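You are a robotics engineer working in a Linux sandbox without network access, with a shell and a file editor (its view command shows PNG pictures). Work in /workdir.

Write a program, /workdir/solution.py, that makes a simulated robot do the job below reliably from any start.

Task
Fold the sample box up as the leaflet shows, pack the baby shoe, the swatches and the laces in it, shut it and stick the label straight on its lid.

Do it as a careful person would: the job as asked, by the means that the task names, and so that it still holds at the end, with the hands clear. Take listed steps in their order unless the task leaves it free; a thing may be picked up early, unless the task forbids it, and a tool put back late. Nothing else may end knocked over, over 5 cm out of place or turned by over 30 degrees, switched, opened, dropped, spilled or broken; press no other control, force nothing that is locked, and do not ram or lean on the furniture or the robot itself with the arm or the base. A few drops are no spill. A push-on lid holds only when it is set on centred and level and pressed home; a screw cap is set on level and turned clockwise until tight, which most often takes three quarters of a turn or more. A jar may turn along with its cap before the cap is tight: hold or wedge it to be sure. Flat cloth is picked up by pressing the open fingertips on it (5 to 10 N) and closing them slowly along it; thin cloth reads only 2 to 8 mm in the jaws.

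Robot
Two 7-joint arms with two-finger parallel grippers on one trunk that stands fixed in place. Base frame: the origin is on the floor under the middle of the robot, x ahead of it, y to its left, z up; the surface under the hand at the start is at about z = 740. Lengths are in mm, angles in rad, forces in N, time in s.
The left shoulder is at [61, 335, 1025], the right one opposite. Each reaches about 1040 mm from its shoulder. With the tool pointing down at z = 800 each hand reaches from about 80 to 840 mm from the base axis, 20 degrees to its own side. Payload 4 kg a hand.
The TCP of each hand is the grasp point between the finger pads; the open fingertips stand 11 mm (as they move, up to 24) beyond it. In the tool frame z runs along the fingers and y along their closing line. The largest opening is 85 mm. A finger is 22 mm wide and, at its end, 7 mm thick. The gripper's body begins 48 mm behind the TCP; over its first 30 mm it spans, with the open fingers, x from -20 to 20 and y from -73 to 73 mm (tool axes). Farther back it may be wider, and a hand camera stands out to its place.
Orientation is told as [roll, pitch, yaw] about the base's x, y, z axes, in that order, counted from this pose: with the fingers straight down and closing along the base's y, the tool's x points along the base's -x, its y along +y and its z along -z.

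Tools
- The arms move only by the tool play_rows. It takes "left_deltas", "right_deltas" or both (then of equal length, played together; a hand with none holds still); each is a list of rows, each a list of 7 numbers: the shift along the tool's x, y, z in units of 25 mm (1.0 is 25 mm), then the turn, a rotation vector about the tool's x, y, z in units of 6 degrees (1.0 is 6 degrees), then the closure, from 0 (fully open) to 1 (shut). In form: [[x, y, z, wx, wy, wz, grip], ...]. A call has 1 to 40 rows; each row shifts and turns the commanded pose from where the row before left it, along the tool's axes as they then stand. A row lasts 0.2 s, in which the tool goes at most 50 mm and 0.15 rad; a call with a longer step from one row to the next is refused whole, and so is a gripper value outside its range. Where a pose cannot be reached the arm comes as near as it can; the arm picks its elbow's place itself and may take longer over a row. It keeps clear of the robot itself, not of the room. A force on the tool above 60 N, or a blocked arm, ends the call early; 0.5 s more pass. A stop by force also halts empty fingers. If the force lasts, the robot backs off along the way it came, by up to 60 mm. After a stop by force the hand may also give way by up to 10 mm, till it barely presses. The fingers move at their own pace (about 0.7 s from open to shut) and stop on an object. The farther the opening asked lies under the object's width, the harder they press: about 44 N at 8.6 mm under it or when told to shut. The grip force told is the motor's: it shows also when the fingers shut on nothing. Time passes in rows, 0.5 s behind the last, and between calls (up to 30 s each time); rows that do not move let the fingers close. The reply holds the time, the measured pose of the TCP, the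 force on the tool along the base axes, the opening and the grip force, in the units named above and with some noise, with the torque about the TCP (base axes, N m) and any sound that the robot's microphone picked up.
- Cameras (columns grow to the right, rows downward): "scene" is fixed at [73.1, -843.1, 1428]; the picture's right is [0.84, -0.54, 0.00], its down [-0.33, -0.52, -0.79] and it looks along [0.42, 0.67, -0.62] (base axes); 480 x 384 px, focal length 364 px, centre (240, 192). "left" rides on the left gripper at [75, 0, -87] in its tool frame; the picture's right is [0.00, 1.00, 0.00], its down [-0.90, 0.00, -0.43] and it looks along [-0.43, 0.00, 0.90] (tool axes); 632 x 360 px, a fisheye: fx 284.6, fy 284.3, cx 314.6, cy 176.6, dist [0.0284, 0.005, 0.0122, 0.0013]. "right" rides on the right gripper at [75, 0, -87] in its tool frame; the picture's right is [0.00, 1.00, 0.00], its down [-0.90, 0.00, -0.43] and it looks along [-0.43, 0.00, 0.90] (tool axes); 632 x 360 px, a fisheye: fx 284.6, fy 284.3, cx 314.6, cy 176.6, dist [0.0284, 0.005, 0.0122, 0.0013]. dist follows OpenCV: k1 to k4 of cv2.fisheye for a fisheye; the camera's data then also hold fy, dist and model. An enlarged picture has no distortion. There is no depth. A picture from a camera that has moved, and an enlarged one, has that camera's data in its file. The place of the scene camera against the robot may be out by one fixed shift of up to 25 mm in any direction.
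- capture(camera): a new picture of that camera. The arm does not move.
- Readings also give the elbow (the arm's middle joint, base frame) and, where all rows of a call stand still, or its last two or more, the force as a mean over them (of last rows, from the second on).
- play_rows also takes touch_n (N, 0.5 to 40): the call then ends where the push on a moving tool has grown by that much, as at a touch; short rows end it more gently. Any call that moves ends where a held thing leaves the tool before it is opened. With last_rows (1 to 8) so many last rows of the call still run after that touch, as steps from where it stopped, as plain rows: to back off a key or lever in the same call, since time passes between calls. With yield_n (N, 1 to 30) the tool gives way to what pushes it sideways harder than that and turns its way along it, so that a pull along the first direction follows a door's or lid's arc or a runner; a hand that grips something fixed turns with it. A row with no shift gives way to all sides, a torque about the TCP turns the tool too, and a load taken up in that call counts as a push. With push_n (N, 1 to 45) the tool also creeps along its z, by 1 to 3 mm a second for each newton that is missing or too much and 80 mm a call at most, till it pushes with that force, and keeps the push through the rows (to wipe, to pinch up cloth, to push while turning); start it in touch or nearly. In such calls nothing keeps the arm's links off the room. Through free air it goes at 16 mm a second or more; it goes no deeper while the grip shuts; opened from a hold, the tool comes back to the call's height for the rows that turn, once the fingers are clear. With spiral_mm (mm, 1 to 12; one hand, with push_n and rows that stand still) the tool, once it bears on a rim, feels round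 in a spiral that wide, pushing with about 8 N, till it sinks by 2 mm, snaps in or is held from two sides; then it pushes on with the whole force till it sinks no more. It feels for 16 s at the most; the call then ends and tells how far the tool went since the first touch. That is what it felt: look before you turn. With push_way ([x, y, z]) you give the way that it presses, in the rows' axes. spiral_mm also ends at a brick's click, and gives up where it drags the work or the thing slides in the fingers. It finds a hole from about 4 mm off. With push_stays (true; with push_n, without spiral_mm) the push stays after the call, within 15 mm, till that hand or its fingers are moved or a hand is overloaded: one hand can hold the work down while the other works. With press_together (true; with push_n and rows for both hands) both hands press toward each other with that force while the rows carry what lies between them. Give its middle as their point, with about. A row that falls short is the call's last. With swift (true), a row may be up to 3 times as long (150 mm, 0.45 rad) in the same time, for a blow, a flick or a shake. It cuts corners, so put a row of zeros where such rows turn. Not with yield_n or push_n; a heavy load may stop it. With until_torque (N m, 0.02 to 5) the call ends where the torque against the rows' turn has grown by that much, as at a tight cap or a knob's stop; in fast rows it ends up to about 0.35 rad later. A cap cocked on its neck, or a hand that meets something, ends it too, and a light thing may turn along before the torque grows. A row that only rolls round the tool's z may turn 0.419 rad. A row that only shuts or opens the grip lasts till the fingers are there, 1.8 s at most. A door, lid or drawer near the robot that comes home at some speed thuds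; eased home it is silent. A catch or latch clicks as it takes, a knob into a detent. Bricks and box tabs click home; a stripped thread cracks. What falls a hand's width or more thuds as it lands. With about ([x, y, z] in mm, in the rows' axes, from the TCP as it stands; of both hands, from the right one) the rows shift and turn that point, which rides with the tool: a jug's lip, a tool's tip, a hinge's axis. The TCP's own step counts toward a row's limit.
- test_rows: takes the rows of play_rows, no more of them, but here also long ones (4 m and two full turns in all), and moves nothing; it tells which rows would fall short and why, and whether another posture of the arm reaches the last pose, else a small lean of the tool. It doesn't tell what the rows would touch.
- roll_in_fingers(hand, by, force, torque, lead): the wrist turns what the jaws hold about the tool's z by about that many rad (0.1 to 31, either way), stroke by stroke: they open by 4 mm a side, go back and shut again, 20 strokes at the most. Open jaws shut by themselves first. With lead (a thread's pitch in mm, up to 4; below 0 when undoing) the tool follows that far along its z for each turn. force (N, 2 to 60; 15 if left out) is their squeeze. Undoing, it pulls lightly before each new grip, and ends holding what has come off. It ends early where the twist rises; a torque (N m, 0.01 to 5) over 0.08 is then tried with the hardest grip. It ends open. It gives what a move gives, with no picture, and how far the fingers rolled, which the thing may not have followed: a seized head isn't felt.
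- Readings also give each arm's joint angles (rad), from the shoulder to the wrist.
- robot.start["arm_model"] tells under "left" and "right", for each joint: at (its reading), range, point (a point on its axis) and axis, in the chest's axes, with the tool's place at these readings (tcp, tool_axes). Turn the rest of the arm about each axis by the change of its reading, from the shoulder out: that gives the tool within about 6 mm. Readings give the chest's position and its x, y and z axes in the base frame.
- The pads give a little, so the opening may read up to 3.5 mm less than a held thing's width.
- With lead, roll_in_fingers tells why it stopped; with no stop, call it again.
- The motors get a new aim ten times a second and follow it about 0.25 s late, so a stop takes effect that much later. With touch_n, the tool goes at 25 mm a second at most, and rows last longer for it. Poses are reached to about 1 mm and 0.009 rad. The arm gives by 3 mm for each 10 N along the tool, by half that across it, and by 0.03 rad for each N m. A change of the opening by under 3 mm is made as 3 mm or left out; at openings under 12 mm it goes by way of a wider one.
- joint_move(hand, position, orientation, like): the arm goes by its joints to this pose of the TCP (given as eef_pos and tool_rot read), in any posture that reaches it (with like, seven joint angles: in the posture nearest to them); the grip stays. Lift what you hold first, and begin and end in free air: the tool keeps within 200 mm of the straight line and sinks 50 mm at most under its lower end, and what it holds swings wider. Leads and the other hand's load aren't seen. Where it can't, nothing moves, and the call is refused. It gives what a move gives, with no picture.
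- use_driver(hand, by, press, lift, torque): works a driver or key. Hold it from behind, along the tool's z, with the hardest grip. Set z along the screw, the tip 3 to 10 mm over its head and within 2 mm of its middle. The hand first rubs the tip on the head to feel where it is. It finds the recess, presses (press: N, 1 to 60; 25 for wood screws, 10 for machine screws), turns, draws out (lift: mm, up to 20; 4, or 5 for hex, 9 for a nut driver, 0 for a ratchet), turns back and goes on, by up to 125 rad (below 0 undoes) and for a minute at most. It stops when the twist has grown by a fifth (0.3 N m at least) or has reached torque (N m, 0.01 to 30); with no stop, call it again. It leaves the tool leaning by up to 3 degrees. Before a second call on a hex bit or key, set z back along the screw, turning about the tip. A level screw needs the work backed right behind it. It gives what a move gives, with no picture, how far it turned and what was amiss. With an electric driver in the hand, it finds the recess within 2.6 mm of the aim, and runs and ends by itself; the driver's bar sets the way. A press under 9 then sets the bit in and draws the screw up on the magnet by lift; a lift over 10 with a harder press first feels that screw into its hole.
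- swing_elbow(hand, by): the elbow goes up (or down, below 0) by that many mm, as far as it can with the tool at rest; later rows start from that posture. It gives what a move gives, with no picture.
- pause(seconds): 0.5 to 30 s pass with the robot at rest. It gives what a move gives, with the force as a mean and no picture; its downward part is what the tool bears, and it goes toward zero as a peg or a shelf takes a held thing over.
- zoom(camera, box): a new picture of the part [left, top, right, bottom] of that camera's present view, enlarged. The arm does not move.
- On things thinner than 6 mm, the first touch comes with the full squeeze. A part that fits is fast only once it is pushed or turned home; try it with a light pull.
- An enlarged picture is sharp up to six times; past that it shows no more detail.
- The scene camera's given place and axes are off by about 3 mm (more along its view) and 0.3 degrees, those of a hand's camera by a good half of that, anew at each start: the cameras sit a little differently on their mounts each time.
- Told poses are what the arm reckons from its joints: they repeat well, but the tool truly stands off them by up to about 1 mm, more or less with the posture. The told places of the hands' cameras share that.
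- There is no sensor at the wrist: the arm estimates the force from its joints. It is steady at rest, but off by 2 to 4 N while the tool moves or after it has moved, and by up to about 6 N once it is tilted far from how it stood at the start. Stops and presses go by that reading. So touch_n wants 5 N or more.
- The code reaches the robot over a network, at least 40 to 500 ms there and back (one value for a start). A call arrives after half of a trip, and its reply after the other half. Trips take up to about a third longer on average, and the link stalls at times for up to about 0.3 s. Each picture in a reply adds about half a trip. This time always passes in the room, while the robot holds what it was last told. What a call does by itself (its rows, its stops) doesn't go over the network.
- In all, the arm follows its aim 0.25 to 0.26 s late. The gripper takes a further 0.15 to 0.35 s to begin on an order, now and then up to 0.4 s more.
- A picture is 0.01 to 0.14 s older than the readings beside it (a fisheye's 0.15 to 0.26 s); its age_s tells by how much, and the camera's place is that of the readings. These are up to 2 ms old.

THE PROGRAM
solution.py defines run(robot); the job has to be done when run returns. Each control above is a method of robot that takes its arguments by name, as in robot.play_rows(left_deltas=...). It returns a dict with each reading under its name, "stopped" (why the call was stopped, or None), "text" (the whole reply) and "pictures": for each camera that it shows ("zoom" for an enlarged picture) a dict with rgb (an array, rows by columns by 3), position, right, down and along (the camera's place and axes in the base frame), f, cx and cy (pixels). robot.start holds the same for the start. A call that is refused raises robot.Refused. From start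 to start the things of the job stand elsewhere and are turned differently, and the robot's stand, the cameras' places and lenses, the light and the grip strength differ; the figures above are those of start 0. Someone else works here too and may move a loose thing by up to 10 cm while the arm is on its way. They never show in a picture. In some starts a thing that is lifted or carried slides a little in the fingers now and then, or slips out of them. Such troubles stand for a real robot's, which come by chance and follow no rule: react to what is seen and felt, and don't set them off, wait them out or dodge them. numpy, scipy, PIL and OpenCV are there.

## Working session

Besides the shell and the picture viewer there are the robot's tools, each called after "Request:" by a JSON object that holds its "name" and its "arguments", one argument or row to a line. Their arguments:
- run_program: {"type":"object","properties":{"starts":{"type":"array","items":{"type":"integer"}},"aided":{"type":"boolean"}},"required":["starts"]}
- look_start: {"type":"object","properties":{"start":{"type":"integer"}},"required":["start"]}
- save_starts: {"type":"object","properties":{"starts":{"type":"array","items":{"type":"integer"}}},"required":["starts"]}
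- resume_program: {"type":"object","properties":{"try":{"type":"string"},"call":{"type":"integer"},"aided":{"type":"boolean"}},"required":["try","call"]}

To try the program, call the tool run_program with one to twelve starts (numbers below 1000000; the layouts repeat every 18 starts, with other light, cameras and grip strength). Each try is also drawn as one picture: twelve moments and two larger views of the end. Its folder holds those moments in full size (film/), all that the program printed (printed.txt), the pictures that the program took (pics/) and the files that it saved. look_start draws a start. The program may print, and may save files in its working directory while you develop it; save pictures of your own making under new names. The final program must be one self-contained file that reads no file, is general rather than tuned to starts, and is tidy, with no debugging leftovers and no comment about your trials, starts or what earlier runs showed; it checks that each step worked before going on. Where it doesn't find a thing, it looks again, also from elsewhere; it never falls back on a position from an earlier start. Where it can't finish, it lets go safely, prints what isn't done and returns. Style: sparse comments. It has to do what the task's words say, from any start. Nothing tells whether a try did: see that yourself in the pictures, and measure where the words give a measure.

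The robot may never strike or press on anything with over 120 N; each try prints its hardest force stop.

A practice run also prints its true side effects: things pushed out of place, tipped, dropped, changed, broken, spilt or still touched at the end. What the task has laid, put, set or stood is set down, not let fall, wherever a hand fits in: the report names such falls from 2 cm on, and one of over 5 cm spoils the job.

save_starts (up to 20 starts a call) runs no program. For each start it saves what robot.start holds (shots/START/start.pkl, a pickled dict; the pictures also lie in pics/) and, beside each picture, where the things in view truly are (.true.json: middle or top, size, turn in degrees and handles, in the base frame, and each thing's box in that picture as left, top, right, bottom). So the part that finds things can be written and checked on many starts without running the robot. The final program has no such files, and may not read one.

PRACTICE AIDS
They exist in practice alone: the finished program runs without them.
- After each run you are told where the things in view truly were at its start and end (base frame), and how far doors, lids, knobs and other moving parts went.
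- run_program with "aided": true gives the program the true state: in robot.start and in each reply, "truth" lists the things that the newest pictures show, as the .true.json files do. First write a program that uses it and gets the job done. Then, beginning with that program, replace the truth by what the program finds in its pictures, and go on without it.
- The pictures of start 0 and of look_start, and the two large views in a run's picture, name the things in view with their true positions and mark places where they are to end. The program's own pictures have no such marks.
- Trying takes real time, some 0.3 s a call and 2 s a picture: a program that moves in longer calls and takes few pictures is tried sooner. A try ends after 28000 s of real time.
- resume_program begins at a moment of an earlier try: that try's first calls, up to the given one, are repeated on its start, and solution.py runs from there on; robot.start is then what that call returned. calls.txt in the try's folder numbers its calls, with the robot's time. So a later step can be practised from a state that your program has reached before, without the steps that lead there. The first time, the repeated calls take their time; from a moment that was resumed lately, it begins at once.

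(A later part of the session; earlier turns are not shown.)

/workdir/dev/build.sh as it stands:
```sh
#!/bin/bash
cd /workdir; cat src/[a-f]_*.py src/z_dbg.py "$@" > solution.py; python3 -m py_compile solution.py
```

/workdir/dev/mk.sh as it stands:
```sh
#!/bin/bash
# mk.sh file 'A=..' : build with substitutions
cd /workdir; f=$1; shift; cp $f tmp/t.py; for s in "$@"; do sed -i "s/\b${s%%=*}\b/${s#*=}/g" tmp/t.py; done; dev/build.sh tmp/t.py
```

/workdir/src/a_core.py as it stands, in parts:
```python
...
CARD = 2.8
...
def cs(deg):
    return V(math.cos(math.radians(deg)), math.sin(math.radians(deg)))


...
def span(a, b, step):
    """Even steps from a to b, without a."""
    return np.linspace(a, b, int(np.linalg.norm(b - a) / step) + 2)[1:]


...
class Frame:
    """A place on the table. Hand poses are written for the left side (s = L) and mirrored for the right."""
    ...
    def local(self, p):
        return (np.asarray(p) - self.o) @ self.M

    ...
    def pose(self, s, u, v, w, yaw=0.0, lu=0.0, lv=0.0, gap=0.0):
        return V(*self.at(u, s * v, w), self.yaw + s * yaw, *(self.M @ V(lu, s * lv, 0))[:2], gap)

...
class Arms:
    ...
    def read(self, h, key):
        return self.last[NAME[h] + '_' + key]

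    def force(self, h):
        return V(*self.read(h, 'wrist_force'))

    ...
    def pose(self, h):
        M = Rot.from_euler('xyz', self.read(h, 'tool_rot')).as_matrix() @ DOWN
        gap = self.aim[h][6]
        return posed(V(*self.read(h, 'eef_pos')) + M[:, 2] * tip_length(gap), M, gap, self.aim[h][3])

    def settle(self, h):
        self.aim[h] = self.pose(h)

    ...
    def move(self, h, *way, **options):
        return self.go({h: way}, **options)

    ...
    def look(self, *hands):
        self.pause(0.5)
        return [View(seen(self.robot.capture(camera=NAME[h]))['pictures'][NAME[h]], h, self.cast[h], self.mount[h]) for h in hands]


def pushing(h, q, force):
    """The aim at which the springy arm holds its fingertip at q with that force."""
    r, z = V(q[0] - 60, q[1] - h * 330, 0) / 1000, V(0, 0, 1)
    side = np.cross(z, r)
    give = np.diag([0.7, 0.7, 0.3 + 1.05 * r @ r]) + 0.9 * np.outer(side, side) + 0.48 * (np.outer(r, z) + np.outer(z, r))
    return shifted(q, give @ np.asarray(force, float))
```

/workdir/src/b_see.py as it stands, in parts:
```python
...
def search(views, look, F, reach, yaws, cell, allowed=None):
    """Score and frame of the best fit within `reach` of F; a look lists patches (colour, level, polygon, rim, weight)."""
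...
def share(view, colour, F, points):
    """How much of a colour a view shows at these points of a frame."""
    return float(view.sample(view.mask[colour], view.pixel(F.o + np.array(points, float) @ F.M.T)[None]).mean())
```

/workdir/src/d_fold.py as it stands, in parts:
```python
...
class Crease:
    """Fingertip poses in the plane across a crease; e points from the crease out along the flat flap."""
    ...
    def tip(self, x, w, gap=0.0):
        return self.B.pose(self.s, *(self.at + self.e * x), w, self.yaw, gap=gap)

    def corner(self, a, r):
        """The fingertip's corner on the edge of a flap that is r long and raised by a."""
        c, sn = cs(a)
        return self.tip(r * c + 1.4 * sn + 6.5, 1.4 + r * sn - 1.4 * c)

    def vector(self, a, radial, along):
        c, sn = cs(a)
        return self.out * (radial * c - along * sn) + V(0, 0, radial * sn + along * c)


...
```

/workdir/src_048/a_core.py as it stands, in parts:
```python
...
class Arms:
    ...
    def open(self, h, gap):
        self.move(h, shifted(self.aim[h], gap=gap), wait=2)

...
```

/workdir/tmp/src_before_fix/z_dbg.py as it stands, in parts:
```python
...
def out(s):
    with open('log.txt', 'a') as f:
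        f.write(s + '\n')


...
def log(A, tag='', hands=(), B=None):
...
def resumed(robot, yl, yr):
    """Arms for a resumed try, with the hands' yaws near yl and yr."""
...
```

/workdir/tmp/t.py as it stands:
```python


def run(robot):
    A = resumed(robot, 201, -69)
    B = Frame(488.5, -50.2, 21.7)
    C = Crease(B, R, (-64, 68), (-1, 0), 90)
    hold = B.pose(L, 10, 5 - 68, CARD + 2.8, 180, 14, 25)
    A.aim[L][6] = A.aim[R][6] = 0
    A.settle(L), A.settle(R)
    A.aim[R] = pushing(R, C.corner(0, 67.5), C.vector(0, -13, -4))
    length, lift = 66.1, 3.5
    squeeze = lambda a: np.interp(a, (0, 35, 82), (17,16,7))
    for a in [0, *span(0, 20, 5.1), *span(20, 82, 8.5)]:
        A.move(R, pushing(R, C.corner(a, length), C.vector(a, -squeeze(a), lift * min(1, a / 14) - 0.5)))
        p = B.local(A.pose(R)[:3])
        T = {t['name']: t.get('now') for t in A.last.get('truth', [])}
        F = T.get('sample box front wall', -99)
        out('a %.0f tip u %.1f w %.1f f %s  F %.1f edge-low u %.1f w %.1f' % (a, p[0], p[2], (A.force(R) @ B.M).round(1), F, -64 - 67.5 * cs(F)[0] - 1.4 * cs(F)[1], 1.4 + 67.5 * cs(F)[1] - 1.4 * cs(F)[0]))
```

Request:
{"name": "resume_program", "arguments": {
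  "try": "079_start456",
  "call": 21,
  "aided": true
}}

```text
start 456: the program ran to its end; ended at 51 s after 15 calls; force stops 0; side effects: sample box is still touched; picture: runs/081_start456/film.png
truly, at the start (base frame, mm): sample box middle [490.0, -49.0, 741.0], turned -69.0 degrees; baby shoe middle [459.0, -343.0, 762.0], turned 76.0 degrees; sample box inside top [493.0, -48.0, 743.0], turned -69.0 degrees; swatches middle [716.0, -307.0, 748.0], turned 154.0 degrees; laces middle [569.0, 400.0, 749.0], turned 6.0 degrees; label middle [738.0, 260.0, 815.0], turned -95.0 degrees; sample box right front ear middle [443.0, -195.0, 741.0], turned to -0.0 degrees (shut 90.0, open 0.0); sample box right inner wall middle [563.0, -237.0, 741.0], turned to 0.0 degrees (shut 90.0, open 0.0); sample box right wall top middle [550.0, -203.0, 741.0], turned to 0.0 degrees (shut 90.0, open 0.0); sample box right outer wall middle [536.0, -168.0, 741.0], turned to 0.0 degrees (shut 90.0, open 0.0); sample box left wall top middle [430.0, 104.0, 741.0], turned to 0.0 degrees (shut 90.0, open 0.0); sample box left inner wall middle [416.0, 138.0, 741.0], turned to 0.0 degrees (shut 90.0, open 0.0); sample box left outer wall middle [443.0, 69.0, 741.0], turned to 0.0 degrees (shut 90.0, open 0.0); sample box left back ear middle [537.0, 96.0, 741.0], turned to 0.0 degrees (shut 90.0, open 0.0); sample box left front ear middle [356.0, 26.0, 741.0], turned to -0.0 degrees (shut 90.0, open 0.0); sample box front wall middle [399.0, -85.0, 741.0], turned to 0.0 degrees (shut 90.0, open 0.0)
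truly, at the end (base frame, mm): sample box middle [490.0, -50.0, 741.0], turned -69.0 degrees; baby shoe middle [459.0, -343.0, 762.0], turned 76.0 degrees; sample box inside top [493.0, -48.0, 743.0], turned -69.0 degrees; swatches middle [716.0, -307.0, 748.0], turned 154.0 degrees; laces middle [569.0, 400.0, 749.0], turned 6.0 degrees; label middle [738.0, 260.0, 815.0], turned -95.0 degrees; sample box right outer wall middle [536.0, -169.0, 741.0], turned to 0.0 degrees (shut 90.0, open 0.0); sample box right front ear middle [443.0, -196.0, 742.0], turned to 0.0 degrees (shut 90.0, open 0.0); sample box back wall middle [581.0, -14.0, 741.0], turned to 0.0 degrees (shut 90.0, open 0.0); sample box right back ear middle [623.0, -125.0, 742.0], turned to 0.0 degrees (shut 90.0, open 0.0); sample box front wall middle [399.0, -85.0, 742.0], turned to 0.0 degrees (shut 90.0, open 0.0); sample box right wall top middle [550.0, -203.0, 742.0], turned to -0.0 degrees (shut 90.0, open 0.0); sample box right inner wall middle [563.0, -238.0, 742.0], turned to -0.0 degrees (shut 90.0, open 0.0); sample box left outer wall middle [443.0, 69.0, 742.0], turned to 0.0 degrees (shut 90.0, open 0.0); sample box lid middle [671.0, 21.0, 742.0], turned to -0.0 degrees (shut 90.0, open 0.0); sample box right lid wing middle [711.0, -79.0, 741.0], turned to 0.0 degrees (shut 90.0, open 0.0)
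truly, parts that move: sample box right front ear turns from 90 (shut) to 0 (open) degrees: -0 at the start, -0 to -0 on the way, 0 at the end; sample box right inner wall turns from 90 (shut) to 0 (open) degrees: 0 at the start, 0 to 0 on the way, -0 at the end; sample box right wall top turns from 90 (shut) to 0 (open) degrees: 0 at the start, 0 to 0 on the way, -0 at the end; sample box right outer wall turns from 90 (shut) to 0 (open) degrees: 0 at the start, 0 to 0 on the way, 0 at the end; sample box left wall top turns from 90 (shut) to 0 (open) degrees: 0 at the start, 0 to 0 on the way, 0 at the end; sample box left inner wall turns from 90 (shut) to 0 (open) degrees: 0 at the start, 0 to 0 on the way, 0 at the end; sample box left outer wall turns from 90 (shut) to 0 (open) degrees: 0 at the start, 0 to 0 on the way, 0 at the end; sample box left back ear turns from 90 (shut) to 0 (open) degrees: 0 at the start, 0 to 0 on the way, 0 at the end
```

```bash
cd /workdir; cat runs/081_start456/log.txt
```

```text
a 0 tip u -135.8 w 0.4 f [-15.    1.    0.7]  F 0.6 edge-low u -131.5 w 0.7
a 5 tip u -135.6 w 6.5 f [-13.4   0.5  -0.5]  F 5.7 edge-low u -131.3 w 6.7
a 10 tip u -134.8 w 11.6 f [-14.6   1.6  -0.4]  F 10.0 edge-low u -130.7 w 11.7
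a 15 tip u -123.7 w 19.9 f [-2.  -0.2  0.3]  F 0.0 edge-low u -131.5 w 0.0
a 20 tip u -122.9 w 25.2 f [-0.9  1.   0.2]  F 0.0 edge-low u -131.5 w 0.0
a 28 tip u -119.6 w 32.2 f [-1.3  0.3 -0.3]  F 0.0 edge-low u -131.5 w 0.0
a 36 tip u -116.8 w 38.7 f [-1.5 -0.3  0.3]  F 0.0 edge-low u -131.5 w 0.0
a 43 tip u -112.6 w 45.4 f [-1.8  1.1 -0.7]  F 0.0 edge-low u -131.5 w 0.0
a 51 tip u -108.4 w 50.5 f [-1.8  0.1 -0.2]  F 0.0 edge-low u -131.5 w 0.0
a 59 tip u -102.2 w 55.3 f [-1.7  0.4  0.9]  F 0.0 edge-low u -131.5 w 0.0
a 66 tip u -95.8 w 59.4 f [-1.6  0.2  1.1]  F 0.0 edge-low u -131.5 w 0.0
a 74 tip u -87.8 w 63.1 f [-1.8  0.5  1.7]  F 0.0 edge-low u -131.5 w 0.0
a 82 tip u -80.4 w 64.8 f [-2.4 -0.2  1.7]  F 0.0 edge-low u -131.5 w 0.0
```

```bash
cd /workdir; python3 - <<'PY'
import glob,re
R=[]
for d in sorted(glob.glob('/workdir/runs/0[67]*_start*')):
    if d.split('/')[-1][:3] not in('064','072','078','079'): continue
    L=open(d+'/log.txt').read().split('\n'); n=int(d.split('start')[1]); s=''
    for i,l in enumerate(L):
        if l.startswith('pinched'): break
        if l.startswith('push'):
            m=re.search(r'r\[(\S+) (\S+) (\S+)\] d\[(.*?)\] f\[(\S+) (\S+) (\S+)\]',l); s+=' %s/%s/%s,%s'%(l.split()[1],m.group(3),m.group(5),m.group(7))
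        if l.startswith('peeled'):
            m=re.search(r' F(\d+)',l); s+='>%s'%(m.group(1) if m else '-')
    R.append((n%18,s))
R.sort()
import itertools
for k,g in itertools.groupby(R,key=lambda r:r[0]): print(k,' |'.join(x[1] for x in g))
PY
```

```text
0  -0.6/0.8/-12,4>80 | -1.3/0.3/-10,2>78 | -1.4/0.1/-11,4>81
1  -1.0/-0.1/-12,4>80 | -2.3/0.1/-12,4>79 | -2.3/0.2/-13,3>80
2  -0.1/0.2/-16,5>81 | -0.8/0.3/-14,4>81 | -1.1/-0.1/-15,3>80
3  -0.8/0.2/-17,4>80 | -1.0/0.2/-14,4>79 | -1.9/0.2/-14,2>79
4  -0.8/0.2/-13,7>79 | -1.4/0.2/-11,2>79 | -2.0/0.0/-10,4>81
5  -1.2/-1.4/-15,-1>82 | -1.8/-0.1/-16,0>80 | -1.9/-0.3/-13,-1>81
6  -1.9/0.1/-8,-0>77 | -8.5/3.0/-4,4 0.0/0.3/-12,2>29 | -8.6/2.6/-2,4 -1.4/-0.1/-10,2>11 4.2/0.4/-19,5>- 4.2/0.5/-18,5>-
7  -0.7/0.3/-15,4>79 | -1.5/-0.2/-13,4>79
8  -1.4/-0.9/-15,-1>82 | -2.4/-0.7/-12,-0>81
9  -0.9/0.1/-15,5>81 | -2.3/0.2/-15,4>79
10  -0.1/-0.9/-14,-1>83 | -1.0/-0.8/-11,-2>83 | 0.6/-1.5/-15,-2>84
11  -1.0/0.1/-13,0>80 | -2.2/0.2/-10,-0>78
12  -1.5/0.2/-11,-1>80 | -2.3/0.1/-11,1>78
13  -1.6/0.1/-16,2>80 | -1.9/0.1/-12,2>78 | -2.1/0.2/-15,2>78 | -2.3/0.2/-14,2>78
14  -0.6/0.2/-12,4>80 | -1.1/0.4/-13,4>82
15  -0.3/0.1/-14,4>82 | -1.4/0.3/-11,6>80
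16  -0.9/-1.8/-13,-2>82 | -1.2/-1.4/-13,-0>81
17  -1.1/0.1/-14,2>79 | -1.1/0.1/-16,3>80
```

```bash
cd /workdir; cat > dev/t_peel3.py <<'PY'


def run(robot):
    A = resumed(robot, 201, -69)
    B = Frame(488.5, -50.2, 21.7)
    v = 68
    C = Crease(B, R, (-64, v), (-1, 0), 90)
    A.aim[L][6] = A.aim[R][6] = 0
    A.settle(L), A.settle(R)
    A.move(R, C.tip(135, 90))
    view, = A.look(R)
    for r in (64, 66, 67.5):
        line = lambda c, s: [(-64 - r * c, d - v, CARD + r * s) for d in range(20, 91, 5)]
        out('r %.1f ' % r + str([round(share(view, 'card', B, line(*cs(a))), 1) for a in range(0, 20, 2)]))
    length, lift, start = 67.5, 3.5, START
    squeeze = lambda a: SQ - a / 14
    A.move(R, C.tip(length + 20, 70), C.corner(start, length + 16), speed=30)
    for a in [start, *span(start, 82, 8.5)]:
        A.move(R, pushing(R, C.corner(a, length), C.vector(a, -squeeze(a), 0 if a == start else lift * min(1, a / 14) - 0.5)), speed=6 if a == start else 40)
        p = B.local(A.pose(R)[:3])
        T = {t['name']: t.get('now') for t in A.last.get('truth', [])}
        F = T.get('sample box front wall', -99)
        out('a %.0f tip u %.1f w %.1f f %s  F %.1f edge-low u %.1f w %.1f' % (a, p[0], p[2], (A.force(R) @ B.M).round(1), F, -64 - 67.5 * cs(F)[0] - 1.4 * cs(F)[1], 1.4 + 67.5 * cs(F)[1] - 1.4 * cs(F)[0]))
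PY
dev/mk.sh dev/t_peel3.py START=8 SQ=13
```

```text
(no output)
```

Request:
{"name": "resume_program", "arguments": {
  "try": "079_start456",
  "call": 24,
  "aided": true
}}

```text
start 456: the program ran to its end; ended at 60 s after 16 calls; force stops 0; side effects: sample box is still touched; picture: runs/082_start456/film.png
truly, at the start (base frame, mm): sample box middle [490.0, -49.0, 741.0], turned -69.0 degrees; baby shoe middle [459.0, -343.0, 762.0], turned 76.0 degrees; sample box inside top [493.0, -48.0, 743.0], turned -69.0 degrees; swatches middle [716.0, -307.0, 748.0], turned 154.0 degrees; laces middle [569.0, 400.0, 749.0], turned 6.0 degrees; label middle [738.0, 260.0, 815.0], turned -95.0 degrees; sample box right front ear middle [443.0, -195.0, 741.0], turned to -0.0 degrees (shut 90.0, open 0.0); sample box right inner wall middle [563.0, -237.0, 741.0], turned to 0.0 degrees (shut 90.0, open 0.0); sample box right wall top middle [550.0, -203.0, 741.0], turned to 0.0 degrees (shut 90.0, open 0.0); sample box right outer wall middle [536.0, -168.0, 741.0], turned to 0.0 degrees (shut 90.0, open 0.0); sample box left wall top middle [430.0, 104.0, 741.0], turned to 0.0 degrees (shut 90.0, open 0.0); sample box left inner wall middle [416.0, 138.0, 741.0], turned to 0.0 degrees (shut 90.0, open 0.0); sample box left outer wall middle [443.0, 69.0, 741.0], turned to 0.0 degrees (shut 90.0, open 0.0); sample box left back ear middle [537.0, 96.0, 741.0], turned to 0.0 degrees (shut 90.0, open 0.0); sample box left front ear middle [356.0, 26.0, 741.0], turned to -0.0 degrees (shut 90.0, open 0.0); sample box front wall middle [399.0, -85.0, 741.0], turned to 0.0 degrees (shut 90.0, open 0.0)
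truly, at the end (base frame, mm): sample box middle [490.0, -50.0, 741.0], turned -69.0 degrees; baby shoe middle [459.0, -343.0, 762.0], turned 76.0 degrees; sample box inside top [493.0, -48.0, 743.0], turned -69.0 degrees; swatches middle [716.0, -307.0, 748.0], turned 154.0 degrees; laces middle [569.0, 400.0, 749.0], turned 6.0 degrees; label middle [738.0, 260.0, 815.0], turned -95.0 degrees; sample box right outer wall middle [536.0, -169.0, 741.0], turned to 0.0 degrees (shut 90.0, open 0.0); sample box right front ear middle [443.0, -195.0, 748.0], turned to 0.0 degrees (shut 90.0, open 0.0); sample box back wall middle [581.0, -14.0, 741.0], turned to 0.0 degrees (shut 90.0, open 0.0); sample box front wall middle [399.0, -85.0, 748.0], turned to 11.5 degrees (shut 90.0, open 0.0); sample box right back ear middle [623.0, -125.0, 742.0], turned to 0.0 degrees (shut 90.0, open 0.0); sample box right wall top middle [549.0, -204.0, 742.0], turned to -0.0 degrees (shut 90.0, open 0.0); sample box right inner wall middle [563.0, -238.0, 742.0], turned to -0.0 degrees (shut 90.0, open 0.0); sample box left outer wall middle [443.0, 69.0, 742.0], turned to 0.0 degrees (shut 90.0, open 0.0); sample box lid middle [671.0, 21.0, 742.0], turned to -0.0 degrees (shut 90.0, open 0.0); sample box right lid wing middle [711.0, -79.0, 741.0], turned to 0.0 degrees (shut 90.0, open 0.0)
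truly, parts that move: sample box right front ear turns from 90 (shut) to 0 (open) degrees: -0 at the start, -0 to -0 on the way, 0 at the end; sample box right inner wall turns from 90 (shut) to 0 (open) degrees: 0 at the start, 0 to 0 on the way, -0 at the end; sample box right wall top turns from 90 (shut) to 0 (open) degrees: 0 at the start, 0 to 0 on the way, -0 at the end; sample box right outer wall turns from 90 (shut) to 0 (open) degrees: 0 at the start, 0 to 0 on the way, 0 at the end; sample box left wall top turns from 90 (shut) to 0 (open) degrees: 0 at the start, 0 to 0 on the way, 0 at the end; sample box left inner wall turns from 90 (shut) to 0 (open) degrees: 0 at the start, 0 to 0 on the way, 0 at the end; sample box left outer wall turns from 90 (shut) to 0 (open) degrees: 0 at the start, 0 to 0 on the way, 0 at the end; sample box left back ear turns from 90 (shut) to 0 (open) degrees: 0 at the start, 0 to 0 on the way, 0 at the end
```

```bash
cd /workdir; cat runs/082_start456/log.txt; dev/mk.sh dev/t_peel3.py START=4 SQ=13
```

```text
r 64.0 [0.0, 0.3, 0.7, 0.7, 0.7, 0.7, 0.7, 0.8, 0.9, 1.0]
r 66.0 [0.0, 0.0, 0.0, 0.3, 0.7, 0.7, 0.7, 0.7, 0.8, 0.9]
r 67.5 [0.0, 0.0, 0.0, 0.0, 0.2, 0.7, 0.7, 0.7, 0.8, 0.8]
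a 8 tip u -135.7 w 9.8 f [-9.1  0.1  2.2]  F 9.4 edge-low u -130.8 w 11.0
a 16 tip u -133.2 w 19.8 f [-8.4 -0.4  2.6]  F 18.2 edge-low u -128.6 w 21.2
a 24 tip u -130.5 w 27.5 f [-7.3 -0.2  1.5]  F 25.4 edge-low u -125.6 w 29.1
a 33 tip u -126.4 w 35.7 f [-7.4  0.3  1.5]  F 32.6 edge-low u -121.6 w 36.6
a 41 tip u -116.4 w 44.1 f [-1.1 -0.2  0.1]  F 11.5 edge-low u -130.4 w 13.5
a 49 tip u -110.6 w 50.9 f [-0.8  0.7  0.8]  F 11.5 edge-low u -130.4 w 13.5
a 57 tip u -104.1 w 56.0 f [-1.2  0.2  0.7]  F 11.5 edge-low u -130.4 w 13.5
a 66 tip u -96.3 w 60.8 f [-1.2 -0.1 -0.2]  F 11.5 edge-low u -130.4 w 13.5
a 74 tip u -88.8 w 63.5 f [-2.5  1.   0.2]  F 11.5 edge-low u -130.4 w 13.5
a 82 tip u -79.5 w 65.4 f [-1.4 -0.4  0.7]  F 11.5 edge-low u -130.4 w 13.5
```

Request:
{"name": "resume_program", "arguments": {
  "try": "079_start456",
  "call": 24,
  "aided": true
}}

```text
start 456: the program ran to its end; ended at 61 s after 17 calls; force stops 0; side effects: sample box is still touched; picture: runs/083_start456/film.png
truly, at the start (base frame, mm): sample box middle [490.0, -49.0, 741.0], turned -69.0 degrees; baby shoe middle [459.0, -343.0, 762.0], turned 76.0 degrees; sample box inside top [493.0, -48.0, 743.0], turned -69.0 degrees; swatches middle [716.0, -307.0, 748.0], turned 154.0 degrees; laces middle [569.0, 400.0, 749.0], turned 6.0 degrees; label middle [738.0, 260.0, 815.0], turned -95.0 degrees; sample box right front ear middle [443.0, -195.0, 741.0], turned to -0.0 degrees (shut 90.0, open 0.0); sample box right inner wall middle [563.0, -237.0, 741.0], turned to 0.0 degrees (shut 90.0, open 0.0); sample box right wall top middle [550.0, -203.0, 741.0], turned to 0.0 degrees (shut 90.0, open 0.0); sample box right outer wall middle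 [536.0, -168.0, 741.0], turned to 0.0 degrees (shut 90.0, open 0.0); sample box left wall top middle [430.0, 104.0, 741.0], turned to 0.0 degrees (shut 90.0, open 0.0); sample box left inner wall middle [416.0, 138.0, 741.0], turned to 0.0 degrees (shut 90.0, open 0.0); sample box left outer wall middle [443.0, 69.0, 741.0], turned to 0.0 degrees (shut 90.0, open 0.0); sample box left back ear middle [537.0, 96.0, 741.0], turned to 0.0 degrees (shut 90.0, open 0.0); sample box left front ear middle [356.0, 26.0, 741.0], turned to -0.0 degrees (shut 90.0, open 0.0); sample box front wall middle [399.0, -85.0, 741.0], turned to 0.0 degrees (shut 90.0, open 0.0)
truly, at the end (base frame, mm): sample box middle [490.0, -50.0, 741.0], turned -68.0 degrees; baby shoe middle [459.0, -343.0, 762.0], turned 76.0 degrees; sample box inside top [494.0, -48.0, 743.0], turned -68.0 degrees; swatches middle [716.0, -307.0, 748.0], turned 154.0 degrees; laces middle [569.0, 400.0, 749.0], turned 6.0 degrees; label middle [738.0, 260.0, 815.0], turned -95.0 degrees; sample box right outer wall middle [537.0, -168.0, 741.0], turned to 0.0 degrees (shut 90.0, open 0.0); sample box right front ear middle [446.0, -195.0, 754.0], turned to 0.0 degrees (shut 90.0, open 0.0); sample box back wall middle [581.0, -14.0, 741.0], turned to 0.0 degrees (shut 90.0, open 0.0); sample box front wall middle [401.0, -85.0, 754.0], turned to 21.8 degrees (shut 90.0, open 0.0); sample box right back ear middle [624.0, -125.0, 742.0], turned to 0.0 degrees (shut 90.0, open 0.0); sample box right wall top middle [551.0, -203.0, 742.0], turned to -0.0 degrees (shut 90.0, open 0.0); sample box right inner wall middle [564.0, -237.0, 742.0], turned to -0.0 degrees (shut 90.0, open 0.0); sample box left outer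 wall middle [443.0, 69.0, 742.0], turned to 0.0 degrees (shut 90.0, open 0.0); sample box lid middle [671.0, 21.0, 742.0], turned to -0.0 degrees (shut 90.0, open 0.0); sample box right lid wing middle [711.0, -78.0, 742.0], turned to 0.0 degrees (shut 90.0, open 0.0)
truly, parts that move: sample box right front ear turns from 90 (shut) to 0 (open) degrees: -0 at the start, -0 to -0 on the way, 0 at the end; sample box right inner wall turns from 90 (shut) to 0 (open) degrees: 0 at the start, 0 to 0 on the way, -0 at the end; sample box right wall top turns from 90 (shut) to 0 (open) degrees: 0 at the start, 0 to 0 on the way, -0 at the end; sample box right outer wall turns from 90 (shut) to 0 (open) degrees: 0 at the start, 0 to 0 on the way, 0 at the end; sample box left wall top turns from 90 (shut) to 0 (open) degrees: 0 at the start, 0 to 0 on the way, 0 at the end; sample box left inner wall turns from 90 (shut) to 0 (open) degrees: 0 at the start, 0 to 0 on the way, 0 at the end; sample box left outer wall turns from 90 (shut) to 0 (open) degrees: 0 at the start, 0 to 0 on the way, 0 at the end; sample box left back ear turns from 90 (shut) to 0 (open) degrees: 0 at the start, 0 to 0 on the way, 0 at the end
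```

```bash
cd /workdir; tail -n +4 runs/083_start456/log.txt
```

```text
a 4 tip u -141.6 w 5.5 f [-17.6   2.1   4.3]  F 10.2 edge-low u -130.7 w 12.0
a 12 tip u -139.1 w 14.9 f [-14.5   1.8   4.7]  F 18.4 edge-low u -128.5 w 21.4
a 20 tip u -135.4 w 23.1 f [-13.6   1.1   3.8]  F 25.9 edge-low u -125.3 w 29.6
a 27 tip u -131.0 w 31.1 f [-11.6   0.1   2.1]  F 33.8 edge-low u -120.9 w 37.8
a 35 tip u -125.0 w 39.2 f [-9.   0.3  2.7]  F 42.1 edge-low u -115.0 w 45.6
a 43 tip u -119.1 w 45.1 f [-7.3  1.6  1.1]  F 49.2 edge-low u -109.2 w 51.6
a 51 tip u -112.5 w 51.4 f [-6.2 -0.4  1.8]  F 47.6 edge-low u -110.5 w 50.3
a 59 tip u -102.7 w 56.4 f [-2.1 -0.2 -0.3]  F 21.8 edge-low u -127.2 w 25.2
a 66 tip u -96.2 w 60.7 f [-2.   0.9  0.8]  F 21.8 edge-low u -127.2 w 25.2
a 74 tip u -87.5 w 63.4 f [-1.2  0.4  0. ]  F 21.8 edge-low u -127.2 w 25.2
a 82 tip u -79.4 w 65.7 f [-2.   0.3  1.1]  F 21.8 edge-low u -127.2 w 25.2
```

```bash
cd /workdir; grep -E '^(   blank|push|peeled)' runs/079_start451/log.txt | head -3 | cut -c1-150; sed -n 15,21p runs/079_start451/calls.txt; for d in runs/07[289]_start*; do n=${d##*start}; echo "$((n%18)) $(grep -m1 '^front at [1-9][0-9]' $d/log.txt | grep -o 'F[0-9]*$') $(grep '^let go' $d/log.txt | grep -o -E '[RL][OI][0-9]+' | tr '\n' ' ') $(grep -m1 -A1 '^ear' $d/log.txt | grep -o -E 'RFe[0-9]+' | tr '\n' ' ')"; done | sort -n | awk '{k=$1; $1=""; a[k]=a[k] " |" $0} END{for(i=0;i<18;i++) print i, a[i]}'
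```

```text
   blank (466.8,70.0,-1.9) 30 118 94 T(467,71,-2)
push -1.0 t31 r[-137.0 -31.0 -0.1] d[9 -1 0] f[-12 2 4] e66 j41,44,-18|21,36,16 l[10.7 -25.1 5.9] d[-11 3 -16] f[5 -4 29] e63 j6,52,-16|-22,43,2 box0,
peeled t35 r[-81.1 -31.6 67.1] d[2 -0 -3] f[-3 0 8] e69 j35,41,-21|18,49,24 box0,1,-0/0 F80
15 27.6 s pause
16 27.7 s capture
17 29.1 s play_rows
18 31.3 s play_rows
19 34.8 s play_rows
20 37.3 s pause
21 38.3 s play_rows
0  | F42 RO34 RI37 LI36 RFe168 RFe94 | F43 RO34 RI38 LI37 RFe168 RFe93 | F43 RO34 RI38 LI37 RFe168 RFe94
1  | F42 RO34 RI34 LI32 RFe169 RFe93 | F42 RO34 RI35 LI35 RFe170 RFe94 | F42 RO35 RI38 LI35 RFe168 RFe92
2  | F43 RO34 RI37 LI37 RFe167 RFe93 | F43 RO35 RI35 LI37 RFe170 RFe94
3  | F42 RO35 RI36 LI36 RFe167 RFe92 | F42 RO37 RI35 LI35 RFe166 RFe92
4  | F42 RO35 RI35 LI35 RFe170 RFe95 | F42 RO36 RI35 LI33 RFe166 RFe92
5  | F43 RO35 RI34 LI36 RFe168 RFe93 | F44 RO36 RI36 LI36 RFe170 RFe94
6  | | F40 RO34 RI32 LI33 RFe167 RFe92
7  | F42 RO36 RI35 LI36 RFe166 RFe92
8  | F43 RO35 RI35 LI35 RFe168 RFe93
9  | F43 RO34 RI37 LI37 RFe168 RFe93
10  | F44 RO34 RI29 LI36 RFe168 RFe93 | F45 RO35 RI35 LI38 RFe167 RFe93
11  | F41 RO35 RI37 LI35 RFe168 RFe93
12  | F43 RO35 RI35 LI37 RFe169 RFe93
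13  | F41 RO35 RI36 LI35 RFe168 RFe93 | F42 RO34 RI37 LI35 RFe168 RFe93 | F42 RO34 RI37 LI36 RFe167 RFe93
14  | F43 RO34 RI36 LI36 RFe166 RFe92 | F44 RO36 RI34 LI35 RFe168 RFe94
15  | F43 RO34 RI35 LI36 RFe168 RFe93 | F43 RO34 RI36 LI37 RFe167 RFe92
16  | F43 RO34 RI37 LI37 RFe168 RFe93 | F43 RO35 RI34 LI37 RFe170 RFe94
17  | F42 RO34 RI36 LI38 RFe167 RFe92 | F43 RO34 RI37 LI37 RFe168 RFe93
```

```bash
cd /workdir; ls; wc -l src/*; cat src/d_fold.py
```

```text
__pycache__
dev
pics
runs
shots
solution.py
src
src_048
start0
tmp
  370 src/a_core.py
  267 src/b_see.py
  115 src/c_plan.py
  326 src/d_fold.py
  284 src/e_pack.py
  129 src/f_label.py
   80 src/z_dbg.py
 1571 total


# ---------------------------------------------------------------- folding the front and the back wall
class Crease:
    """Fingertip poses in the plane across a crease; e points from the crease out along the flat flap."""

    def __init__(self, B, s, at, e, yaw):
        self.B, self.s, self.at, self.e, self.yaw = B, s, V(*at), V(*e), yaw
        self.out = B.M @ V(e[0], s * e[1], 0)

    def tip(self, x, w, gap=0.0):
        return self.B.pose(self.s, *(self.at + self.e * x), w, self.yaw, gap=gap)

    def corner(self, a, r):
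        """The fingertip's corner on the edge of a flap that is r long and raised by a."""
        c, sn = cs(a)
        return self.tip(r * c + 1.4 * sn + 6.5, 1.4 + r * sn - 1.4 * c)

    def vector(self, a, radial, along):
        c, sn = cs(a)
        return self.out * (radial * c - along * sn) + V(0, 0, radial * sn + along * c)


def peel(A, C, length, squeeze, lift, end, start=0):
    """Pushes on a flap's edge, on the table or raised by `start`, and takes it up along its arc by friction."""
    h = C.s
    if start:
        A.move(h, C.tip(length + 20, 70), C.corner(start, length + 16), speed=30)
        A.move(h, pushing(h, C.corner(start, length), C.vector(start, -squeeze(start), 0)), speed=6)
        angles = span(start, end, 8.5)
    else:
        A.move(h, C.tip(length + 7, 70), raised(C.corner(0, length + 7), 8))
        for extra in range(3):
            down = pushing(h, C.corner(0, length + 7 + 3 * extra), (0, 0, -4 - 2 * extra))
            with suppress(Bump):
                A.move(h, raised(down, 9), down, down, pushing(h, C.corner(0, length), C.vector(0, -squeeze(0), -3 - extra)), speed=6)
            off = (A.pose(h) - C.corner(0, length))[:3]
            log(A, 'push %.1f' % (off @ C.out), [h, -h], C.B)
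            if off[2] < 1.6 and off @ C.out < 5:
                break
            A.move(h, raised(A.pose(h), 8))
        length += np.clip(off @ C.out, -6, 4)
        angles = [0, *span(0, 20, 5.1), 20, *span(20, end, 8.5)]
    A.move(h, *(pushing(h, C.corner(a, length), C.vector(a, -squeeze(a), lift * min(1, a / 14) - 0.5)) for a in angles))
    log(A, 'peeled', [h], C.B)


def front_angle(view, B, v):
    """The least angle by which the front wall stands up, as seen from over its edge."""
    line = lambda c, s: [(-64 - 64 * c, d - v, CARD + 64 * s) for d in range(20, 91, 5)]
    return next((a for a in range(0, 60, 3) if share(view, 'card', B, line(*cs(a))) > 0.4), 60)


def front_grip(B, a, gap=0.0, r=43.0, out=0.0):
    """The right hand's pinch on the front wall, raised by a."""
    c, s = cs(a)
    return B.grip(R, V(-64 - r * c - out * s, 50, 1.4 + r * s - out * c), V(-c, 0, s), (0, -1, 0), gap, 90)


def lid_grip(B, a, gap=0.0, bend=0.0):
    """The left hand's pinch on the lid from its side, with the back wall raised by a."""
    wall, e, v = V(cs(a)[0], 0, cs(a)[1]), V(cs(a + bend)[0], 0, cs(a + bend)[1]), V(0, 1, 0)
    c, s = cs(80)
    return B.grip(L, V(64, 62, 1.4) + 68.3 * wall + 110 * e, c * e + s * v, c * v - s * e, gap, 270)


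def raise_front(A, B, edge):
    """Raises the front wall and takes hold of it; gives the blank's frame, or None where it has moved or was missed."""
    # The wall is pushed away from the place where its edge crosses the table's.
    v = max((30, 50, 68), key=lambda v: min(abs(B.at(-133.5, -v, 0)[0] - edge), 12) - v / 30)
    place = lambda B: (B.pose(L, 10, 5 - v, CARD + 2.8, 180, 14, 25), Crease(B, R, (-64, v), (-1, 0), 90))
    hold, C = place(B)
    A.travel({L: raised(hold, 50), R: C.tip(75, 80)}, 80)
    views = A.look(L, R)
    note('blank', fit_edges(views, B, FLAT, 6)[0], v, *(len(edge_marks(view, B, FLAT, 6)[0]) for view in views))
    if min(len(edge_marks(view, B, FLAT, 6)[0]) for view in views) < 25:
        return None
    B = fit_edges(views, B, FLAT, 6)[0]
    hold, C = place(B)
    A.travel({L: raised(hold, 6), R: C.tip(75, 80)}, 0)
    A.press(L, hold, 26, 6 * C.out)
    for _ in range(3):
        start = front_angle(*A.look(R), B, v)
        log(A, 'front at %d' % start, [], B)
        if start >= 30:
            break
        peel(A, C, 67.5, lambda a: 13 - a / 14, 3.5, 82, start * (start > 11))
        A.pause(2)
        A.move(R, C.tip(75, 80))
    a = next((a for a in range(64, 86, 2) if reach(R, front_grip(B, a)) > 275), 86)
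    catch = front_grip(B, a, 80, 33, max(0, 68 * cs(a - 36)[1] - 34))
    A.move(R, backed(catch, 55), catch, speed=25)
    A.move(R, front_grip(B, a, 44, 38), speed=10, wait=1)
    caught = A.shut(R, front_grip(B, a)) and A.width(R) < 4.4
    log(A, 'pinched %d' % a, [R], B)
    if not caught:
        A.jaws(R, 30)
        A.move(R, backed(A.aim[R], 50))
    A.move(L, backed(hold, 60), aside(L, 220))
    return B if caught else None


def raise_back(A, B, D):
    """Lifts the blank by its front wall, creases both walls in the air and lands it at D; False where it was lost."""
    E = Frame(445, 0, 0)
    air = E.tilted(305, -16)
    a = 90 - np.hypot(*A.aim[R][4:6])
    A.go({R: [front_grip(B.tilted(150, 0), a), front_grip(B.toward(E, 0.7).tilted(240, 0), a - 12), front_grip(air, 25)],
          L: [backed(lid_grip(air, 0, 85), 100)]}, 35)
    air = E.tilted(305, -21)
    for a in (-2, -14, 10, -2):
        if not A.holds(R):
            return False
        A.move(L, backed(lid_grip(air, a, 85), 90), lid_grip(air, a, 85), speed=30)
        A.move(L, lid_grip(air, a), speed=10, wait=3)
        log(A, 'lid', [R, L], E)
        if A.holds(L):
            break
        A.jaws(L, 85)
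        A.move(L, backed(A.aim[L], 90))

    # Share of the way to D, lift, pitch, front wall, back wall, lid; then the rows to get there and the rest in seconds.
    now = (0, 305, -21, 20, a, 0)
    for *then, rows, rest in ((0, 130, 25, 143, 25, 0, 16, 10), (1, 70, 0, 90, 75, 0, 10, 0), (1, 0, 0, 80, 105, 0, 7, 0),
                              (1, 0, 0, 76, 138, -40, 8, 2), (1, 0, 0, 100, 90, -42, 8, 0), (1, 0, 0, 90, 88, -20, 3, 0)):
        if not (A.holds(L) and A.holds(R)):
            return False
        path = [(E.toward(D, t).tilted(lift, pitch), *angles) for t, lift, pitch, *angles in np.linspace(now, then, rows + 1)[1:]]
        A.go({R: [front_grip(F, f) for F, f, _, _ in path], L: [lid_grip(F, b, 0, lid) for F, _, b, lid in path]}, 35, abreast=True)
        log(A, 'carried', [R, L], D)
        if rest:
            A.pause(rest)
        now = then
    A.bear(L, 15)
    A.jaws(R, 30)
    A.move(R, backed(A.aim[R], 60))
    return A.holds(L)


# ---------------------------------------------------------------- folding the sides
def find_box(A, h, B, shape, v=25.0):
    """Looks down on the box from its front, and again from other places till its shape shows."""
    for du, dv, dw in ((0, 0, 0), (-25, 30, 40), (-40, 90, 90), (-60, 0, 110)):
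        A.travel({h: B.pose(h, -30 + du, v + dv, 175 + dw, gap=60)}, 140)
        view, = A.look(h)
        F = spot_shape(view, B, shape, 110 + dw)
        if F is not None and B.near(F, 25, 8):
            log(A, 'box', [], F)
            return F, view
        B = F or B
    if F is None:
        raise Trouble('the box does not look as it should')
    return F, view


def ear_pose(B, s, end, a):
    """The fingertip behind the front (-1) or the back (1) ear, turned in by a."""
    c, sn = cs(a)
    off = 1.4 + 11 * abs(c) + 6 * max(sn, 0)
    return B.pose(s, end * (66 - 46 * sn + off * c), 90 + 46 * c + off * sn, np.interp(a, (0, 150), (24, 14)),
                  0, -2 - 12 * end * min(a / 90, 1), 25)


def fold_ear(A, B, s, end, slant=0):
    """Sweeps an ear right round, so that it springs back no farther than square; its wall may slant outward."""
    behind = B.pose(s, (90 + 0.8 * slant) * end - 3, 139, 26, 8, (slant - 8) * end, 25)
    A.move(s, backed(behind, 65), behind, *(ear_pose(B, s, end, a) for a in span(-10, 172, 20)), speed=30, wait=10)
    log(A, 'ear', [s], B)
    A.move(s, ear_pose(B, s, end, 130), ear_pose(B, s, end, 90), B.pose(s, end * 5, 120, 30, 0, -4 * end, 25),
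           B.pose(s, 0, 160, 90, 0, 0, 25))


def erect_front(A, B):
    way = [B.pose(R, u, 55, w, 0, 0, 10) for u, w in ((-60, 110), (-110, 95), (-105, 45), (-74, 45), (-86, 45))]
    A.move(R, *way[:4], speed=30, wait=3)
    A.move(R, way[4], speed=5)
    A.move(R, way[1])


def hem_grip(B, s, outer, inner, gap=0.0):
    """The pinch on the inner wall, with the outer and the inner wall at these angles to the table."""
    hem = V(93.3, 1.4) + 68 * cs(outer) + 6.8 * cs(0.85 * outer + 0.15 * inner)
    return B.pose(s, 0, *(hem + 43 * cs(inner)), 0, 0, 90 - inner, gap)


def lift_side(A, B, s):
    """Creases the inner and the outer wall of a side and leaves them half raised."""
    C = Crease(B, s, (0, 168.1), (0, 1), 0)
    for _ in range(3):
        peel(A, C, 66, lambda a: 11 - a / 20, 2.5, 92)
        A.move(s, C.tip(45, 80), backed(hem_grip(B, s, 0, 64, 72), 45), hem_grip(B, s, 0, 64, 72), speed=25)
        caught = A.shut(s, hem_grip(B, s, 0, 64))
        log(A, 'hem', [s], B)
        if caught:
            A.move(s, *(hem_grip(B, s, a, 64 + a / 2) for a in span(0, 76, 15)), speed=20)
            A.move(s, hem_grip(B, s, 45, 82), hem_grip(B, s, 45, 82, 40), backed(hem_grip(B, s, 45, 82, 40), 45), speed=20)
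            log(A, 'let go', [s], B)
            return
        A.move(s, backed(A.aim[s], 45))
    raise Trouble('the %s side does not come up' % NAME[s])


def astride(B, s, v, w, lean, gap):
    """Jaws across the side wall, leaning outward by `lean`, and toward the robot to keep the hand off the lid."""
    (c, sn), up, front = cs(np.interp(lean, (0, 48), (20, 6))), V(0, *cs(90 - lean)), V(-1, 0, 0)
    return B.grip(s, V(28, v, w) + (11 * sn - 0.8) * up, c * up + sn * front, c * front - sn * up, gap, 0)


def straddle(B, s, outer, inner, d, lean, gap=None):
    """The inner fingertip on the inner wall, d from the hem, and the outer one against the outer wall."""
    c, sn = cs(lean)
    tip = V(93.3, 1.4) + 68 * cs(outer) + 6.8 * cs(outer + 10) + d * cs(inner) + 1.4 * cs(inner - 90)
    if gap is None:
        n = cs(outer - 90)
        gap = (2 - (tip - (93.3, 1.4)) @ n) / (V(c, -sn) @ n)
    return astride(B, s, *(tip + gap / 2 * V(c, -sn)), lean, gap)


def roll_side(A, B, s):
    """Rolls the inner wall over the ears and presses its tabs into their slots."""
    P = lambda *poses: [straddle(B, s, *p) for p in poses]
    A.move(s, astride(B, s, 215, 130, 25, 40), astride(B, s, 205, 72, 42, 40))
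    A.move(s, *P((40, 82, 34, 45, 40), (58, 104, 34, 45, 45), (74, 122, 38, 48, 55), (80, 138, 45, 48, 62)), speed=15)
    log(A, 'astride', [s], B)
    A.move(s, *P((83, 152, 45, 45), (84, 166, 44, 40), (84, 180, 42, 32), (85, 200, 41, 22), (86, 220, 40, 12)), speed=6, spin=4)
    log(A, 'level', [s], B)
    A.move(s, *P((88, 240, 40, 4), (90, 255, 42, 0)), speed=5, spin=4)
    log(A, 'down', [s], B)
    A.clicks = 0
    if A.force(s)[2] < 24:
        # The inner finger lays the wall against the ears; a firm grip would take up the push that is meant for the tabs.
        for v, gap in ((97, 12), (95, 11), (98, 12), (90, 10)):
            A.move(s, astride(B, s, 87.5, 15, 0, 15), astride(B, s, 89.5, 9, 0, 15), speed=4)
            A.move(s, astride(B, s, 91, 9, 0, gap), wait=2)
            A.move(s, astride(B, s, v, 9, 0, gap), speed=2)
            A.bear(s, 25)
            A.bear(s, 42)
            log(A, 'pressed', [s], B)
            A.jaws(s, 15)
            log(A, 'loose', [s], B)
            if A.clicks >= 2:
                break
    A.move(s, astride(B, s, 90, 40, 0, 15), speed=10)
    A.jaws(s, 30)
    A.move(s, astride(B, s, 90, 100, 0, 30))


def fold_side(A, B, s):
    """Folds the ears and the double wall of one side while the other hand holds the box down."""
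    B, _ = find_box(A, s, B, FLAP[s], 165)
    for end in (-1, 1):
        fold_ear(A, B, s, end)
    if s == R:
        erect_front(A, B)
        A.move(L, raised(lid_grip(B, 93, 0, -10), -8), speed=15)
        A.bear(L, 18)
        log(A, 'held', [L], B)
    for slant in (15, 28, None):
        B, view = find_box(A, s, B, FLAP[s], 185)
        behind = [(u, s * v, 0) for u in range(76, 97, 4) for v in range(104, 145, 4)]
        card, bare = (share(view, colour, B, behind) for colour in ('card', 'pale'))
        log(A, 'behind %.2f %.2f' % (card, bare), [], B)
        if card < 0.1 + bare / 2:
            break
        if slant is None:
            raise Trouble('the %s back ear does not fold in' % NAME[s])
        fold_ear(A, B, s, 1, slant)
    lift_side(A, B, s)
    for _ in range(5):
        try:
            roll_side(A, B, s)
        except Bump:
            A.let_go(s)
        A.travel({s: B.pose(s, -20, 110, 175, gap=60)}, 110)
        view, = A.look(s)
        outside = share(view, 'card', B, [(u, s * v, 45) for u in range(-40, 21, 10) for v in (108, 114, 120)])
        log(A, 'outside %.2f clicks %d' % (outside, A.clicks), [], B)
        if outside < 0.3:
            return B
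    raise Trouble('the %s side does not lock' % NAME[s])


def hold_wall(A, B, h):
    """Takes a finished side wall and holds the box down by it."""
    A.move(h, B.pose(h, -10, 90, 100, gap=34))
    A.move(h, B.pose(h, -10, 90, 48, gap=34), speed=20)
    if not A.shut(h, A.aim[h]):
        raise Trouble('the %s wall is not between the fingers' % NAME[h])
    A.bear(h, 20)
    log(A, 'wall held', [R, L], B)


def slide_box(A, B, W, h):
    """Slides the box from B to W by the wall that the hand holds, and lets go of it."""
    A.move(-h, lane(B, -h, 0, 60))
    A.bear(h, 2)
    A.move(h, W.pose(h, *(B.local(A.aim[h][:3]) * (1, h, 1))), speed=20, spin=4)
    A.jaws(h, 34)
    A.move(h, raised(A.aim[h], 70))
    return W


def lean_lid(A, B):
    """The left hand bends the lid back, out of the hands' way, and lets go of it."""
    A.settle(L) if abs(A.force(L)[2]) < 6 else A.bear(L, 0)
    A.move(L, *(lid_grip(B, 88, 0, b) for b in (-20, -35, -50)), speed=20, wait=8)
    A.move(L, lid_grip(B, 88, 0, -25), lid_grip(B, 88, 50, -25), backed(lid_grip(B, 88, 50, -25), 100))
    A.move(L, B.pose(L, 20, 220, 200, 150, 0, 30, 60))


def fold_box(A, table):
    for _ in range(5):
        B = table.survey(A)
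        D = table.folding_place()
        with suppress(Bump):
            B = raise_front(A, B, table.edge)
            if B is not None and raise_back(A, B, D):
                break
        A.let_go(L, R)
    else:
        raise Trouble('the front and the back wall do not come up')
    B = fold_side(A, D, R)
    hold_wall(A, B, R)
    lean_lid(A, B)
    B = fold_side(A, B, L)
    return slide_box(A, B, table.packing_place(B), R)
```

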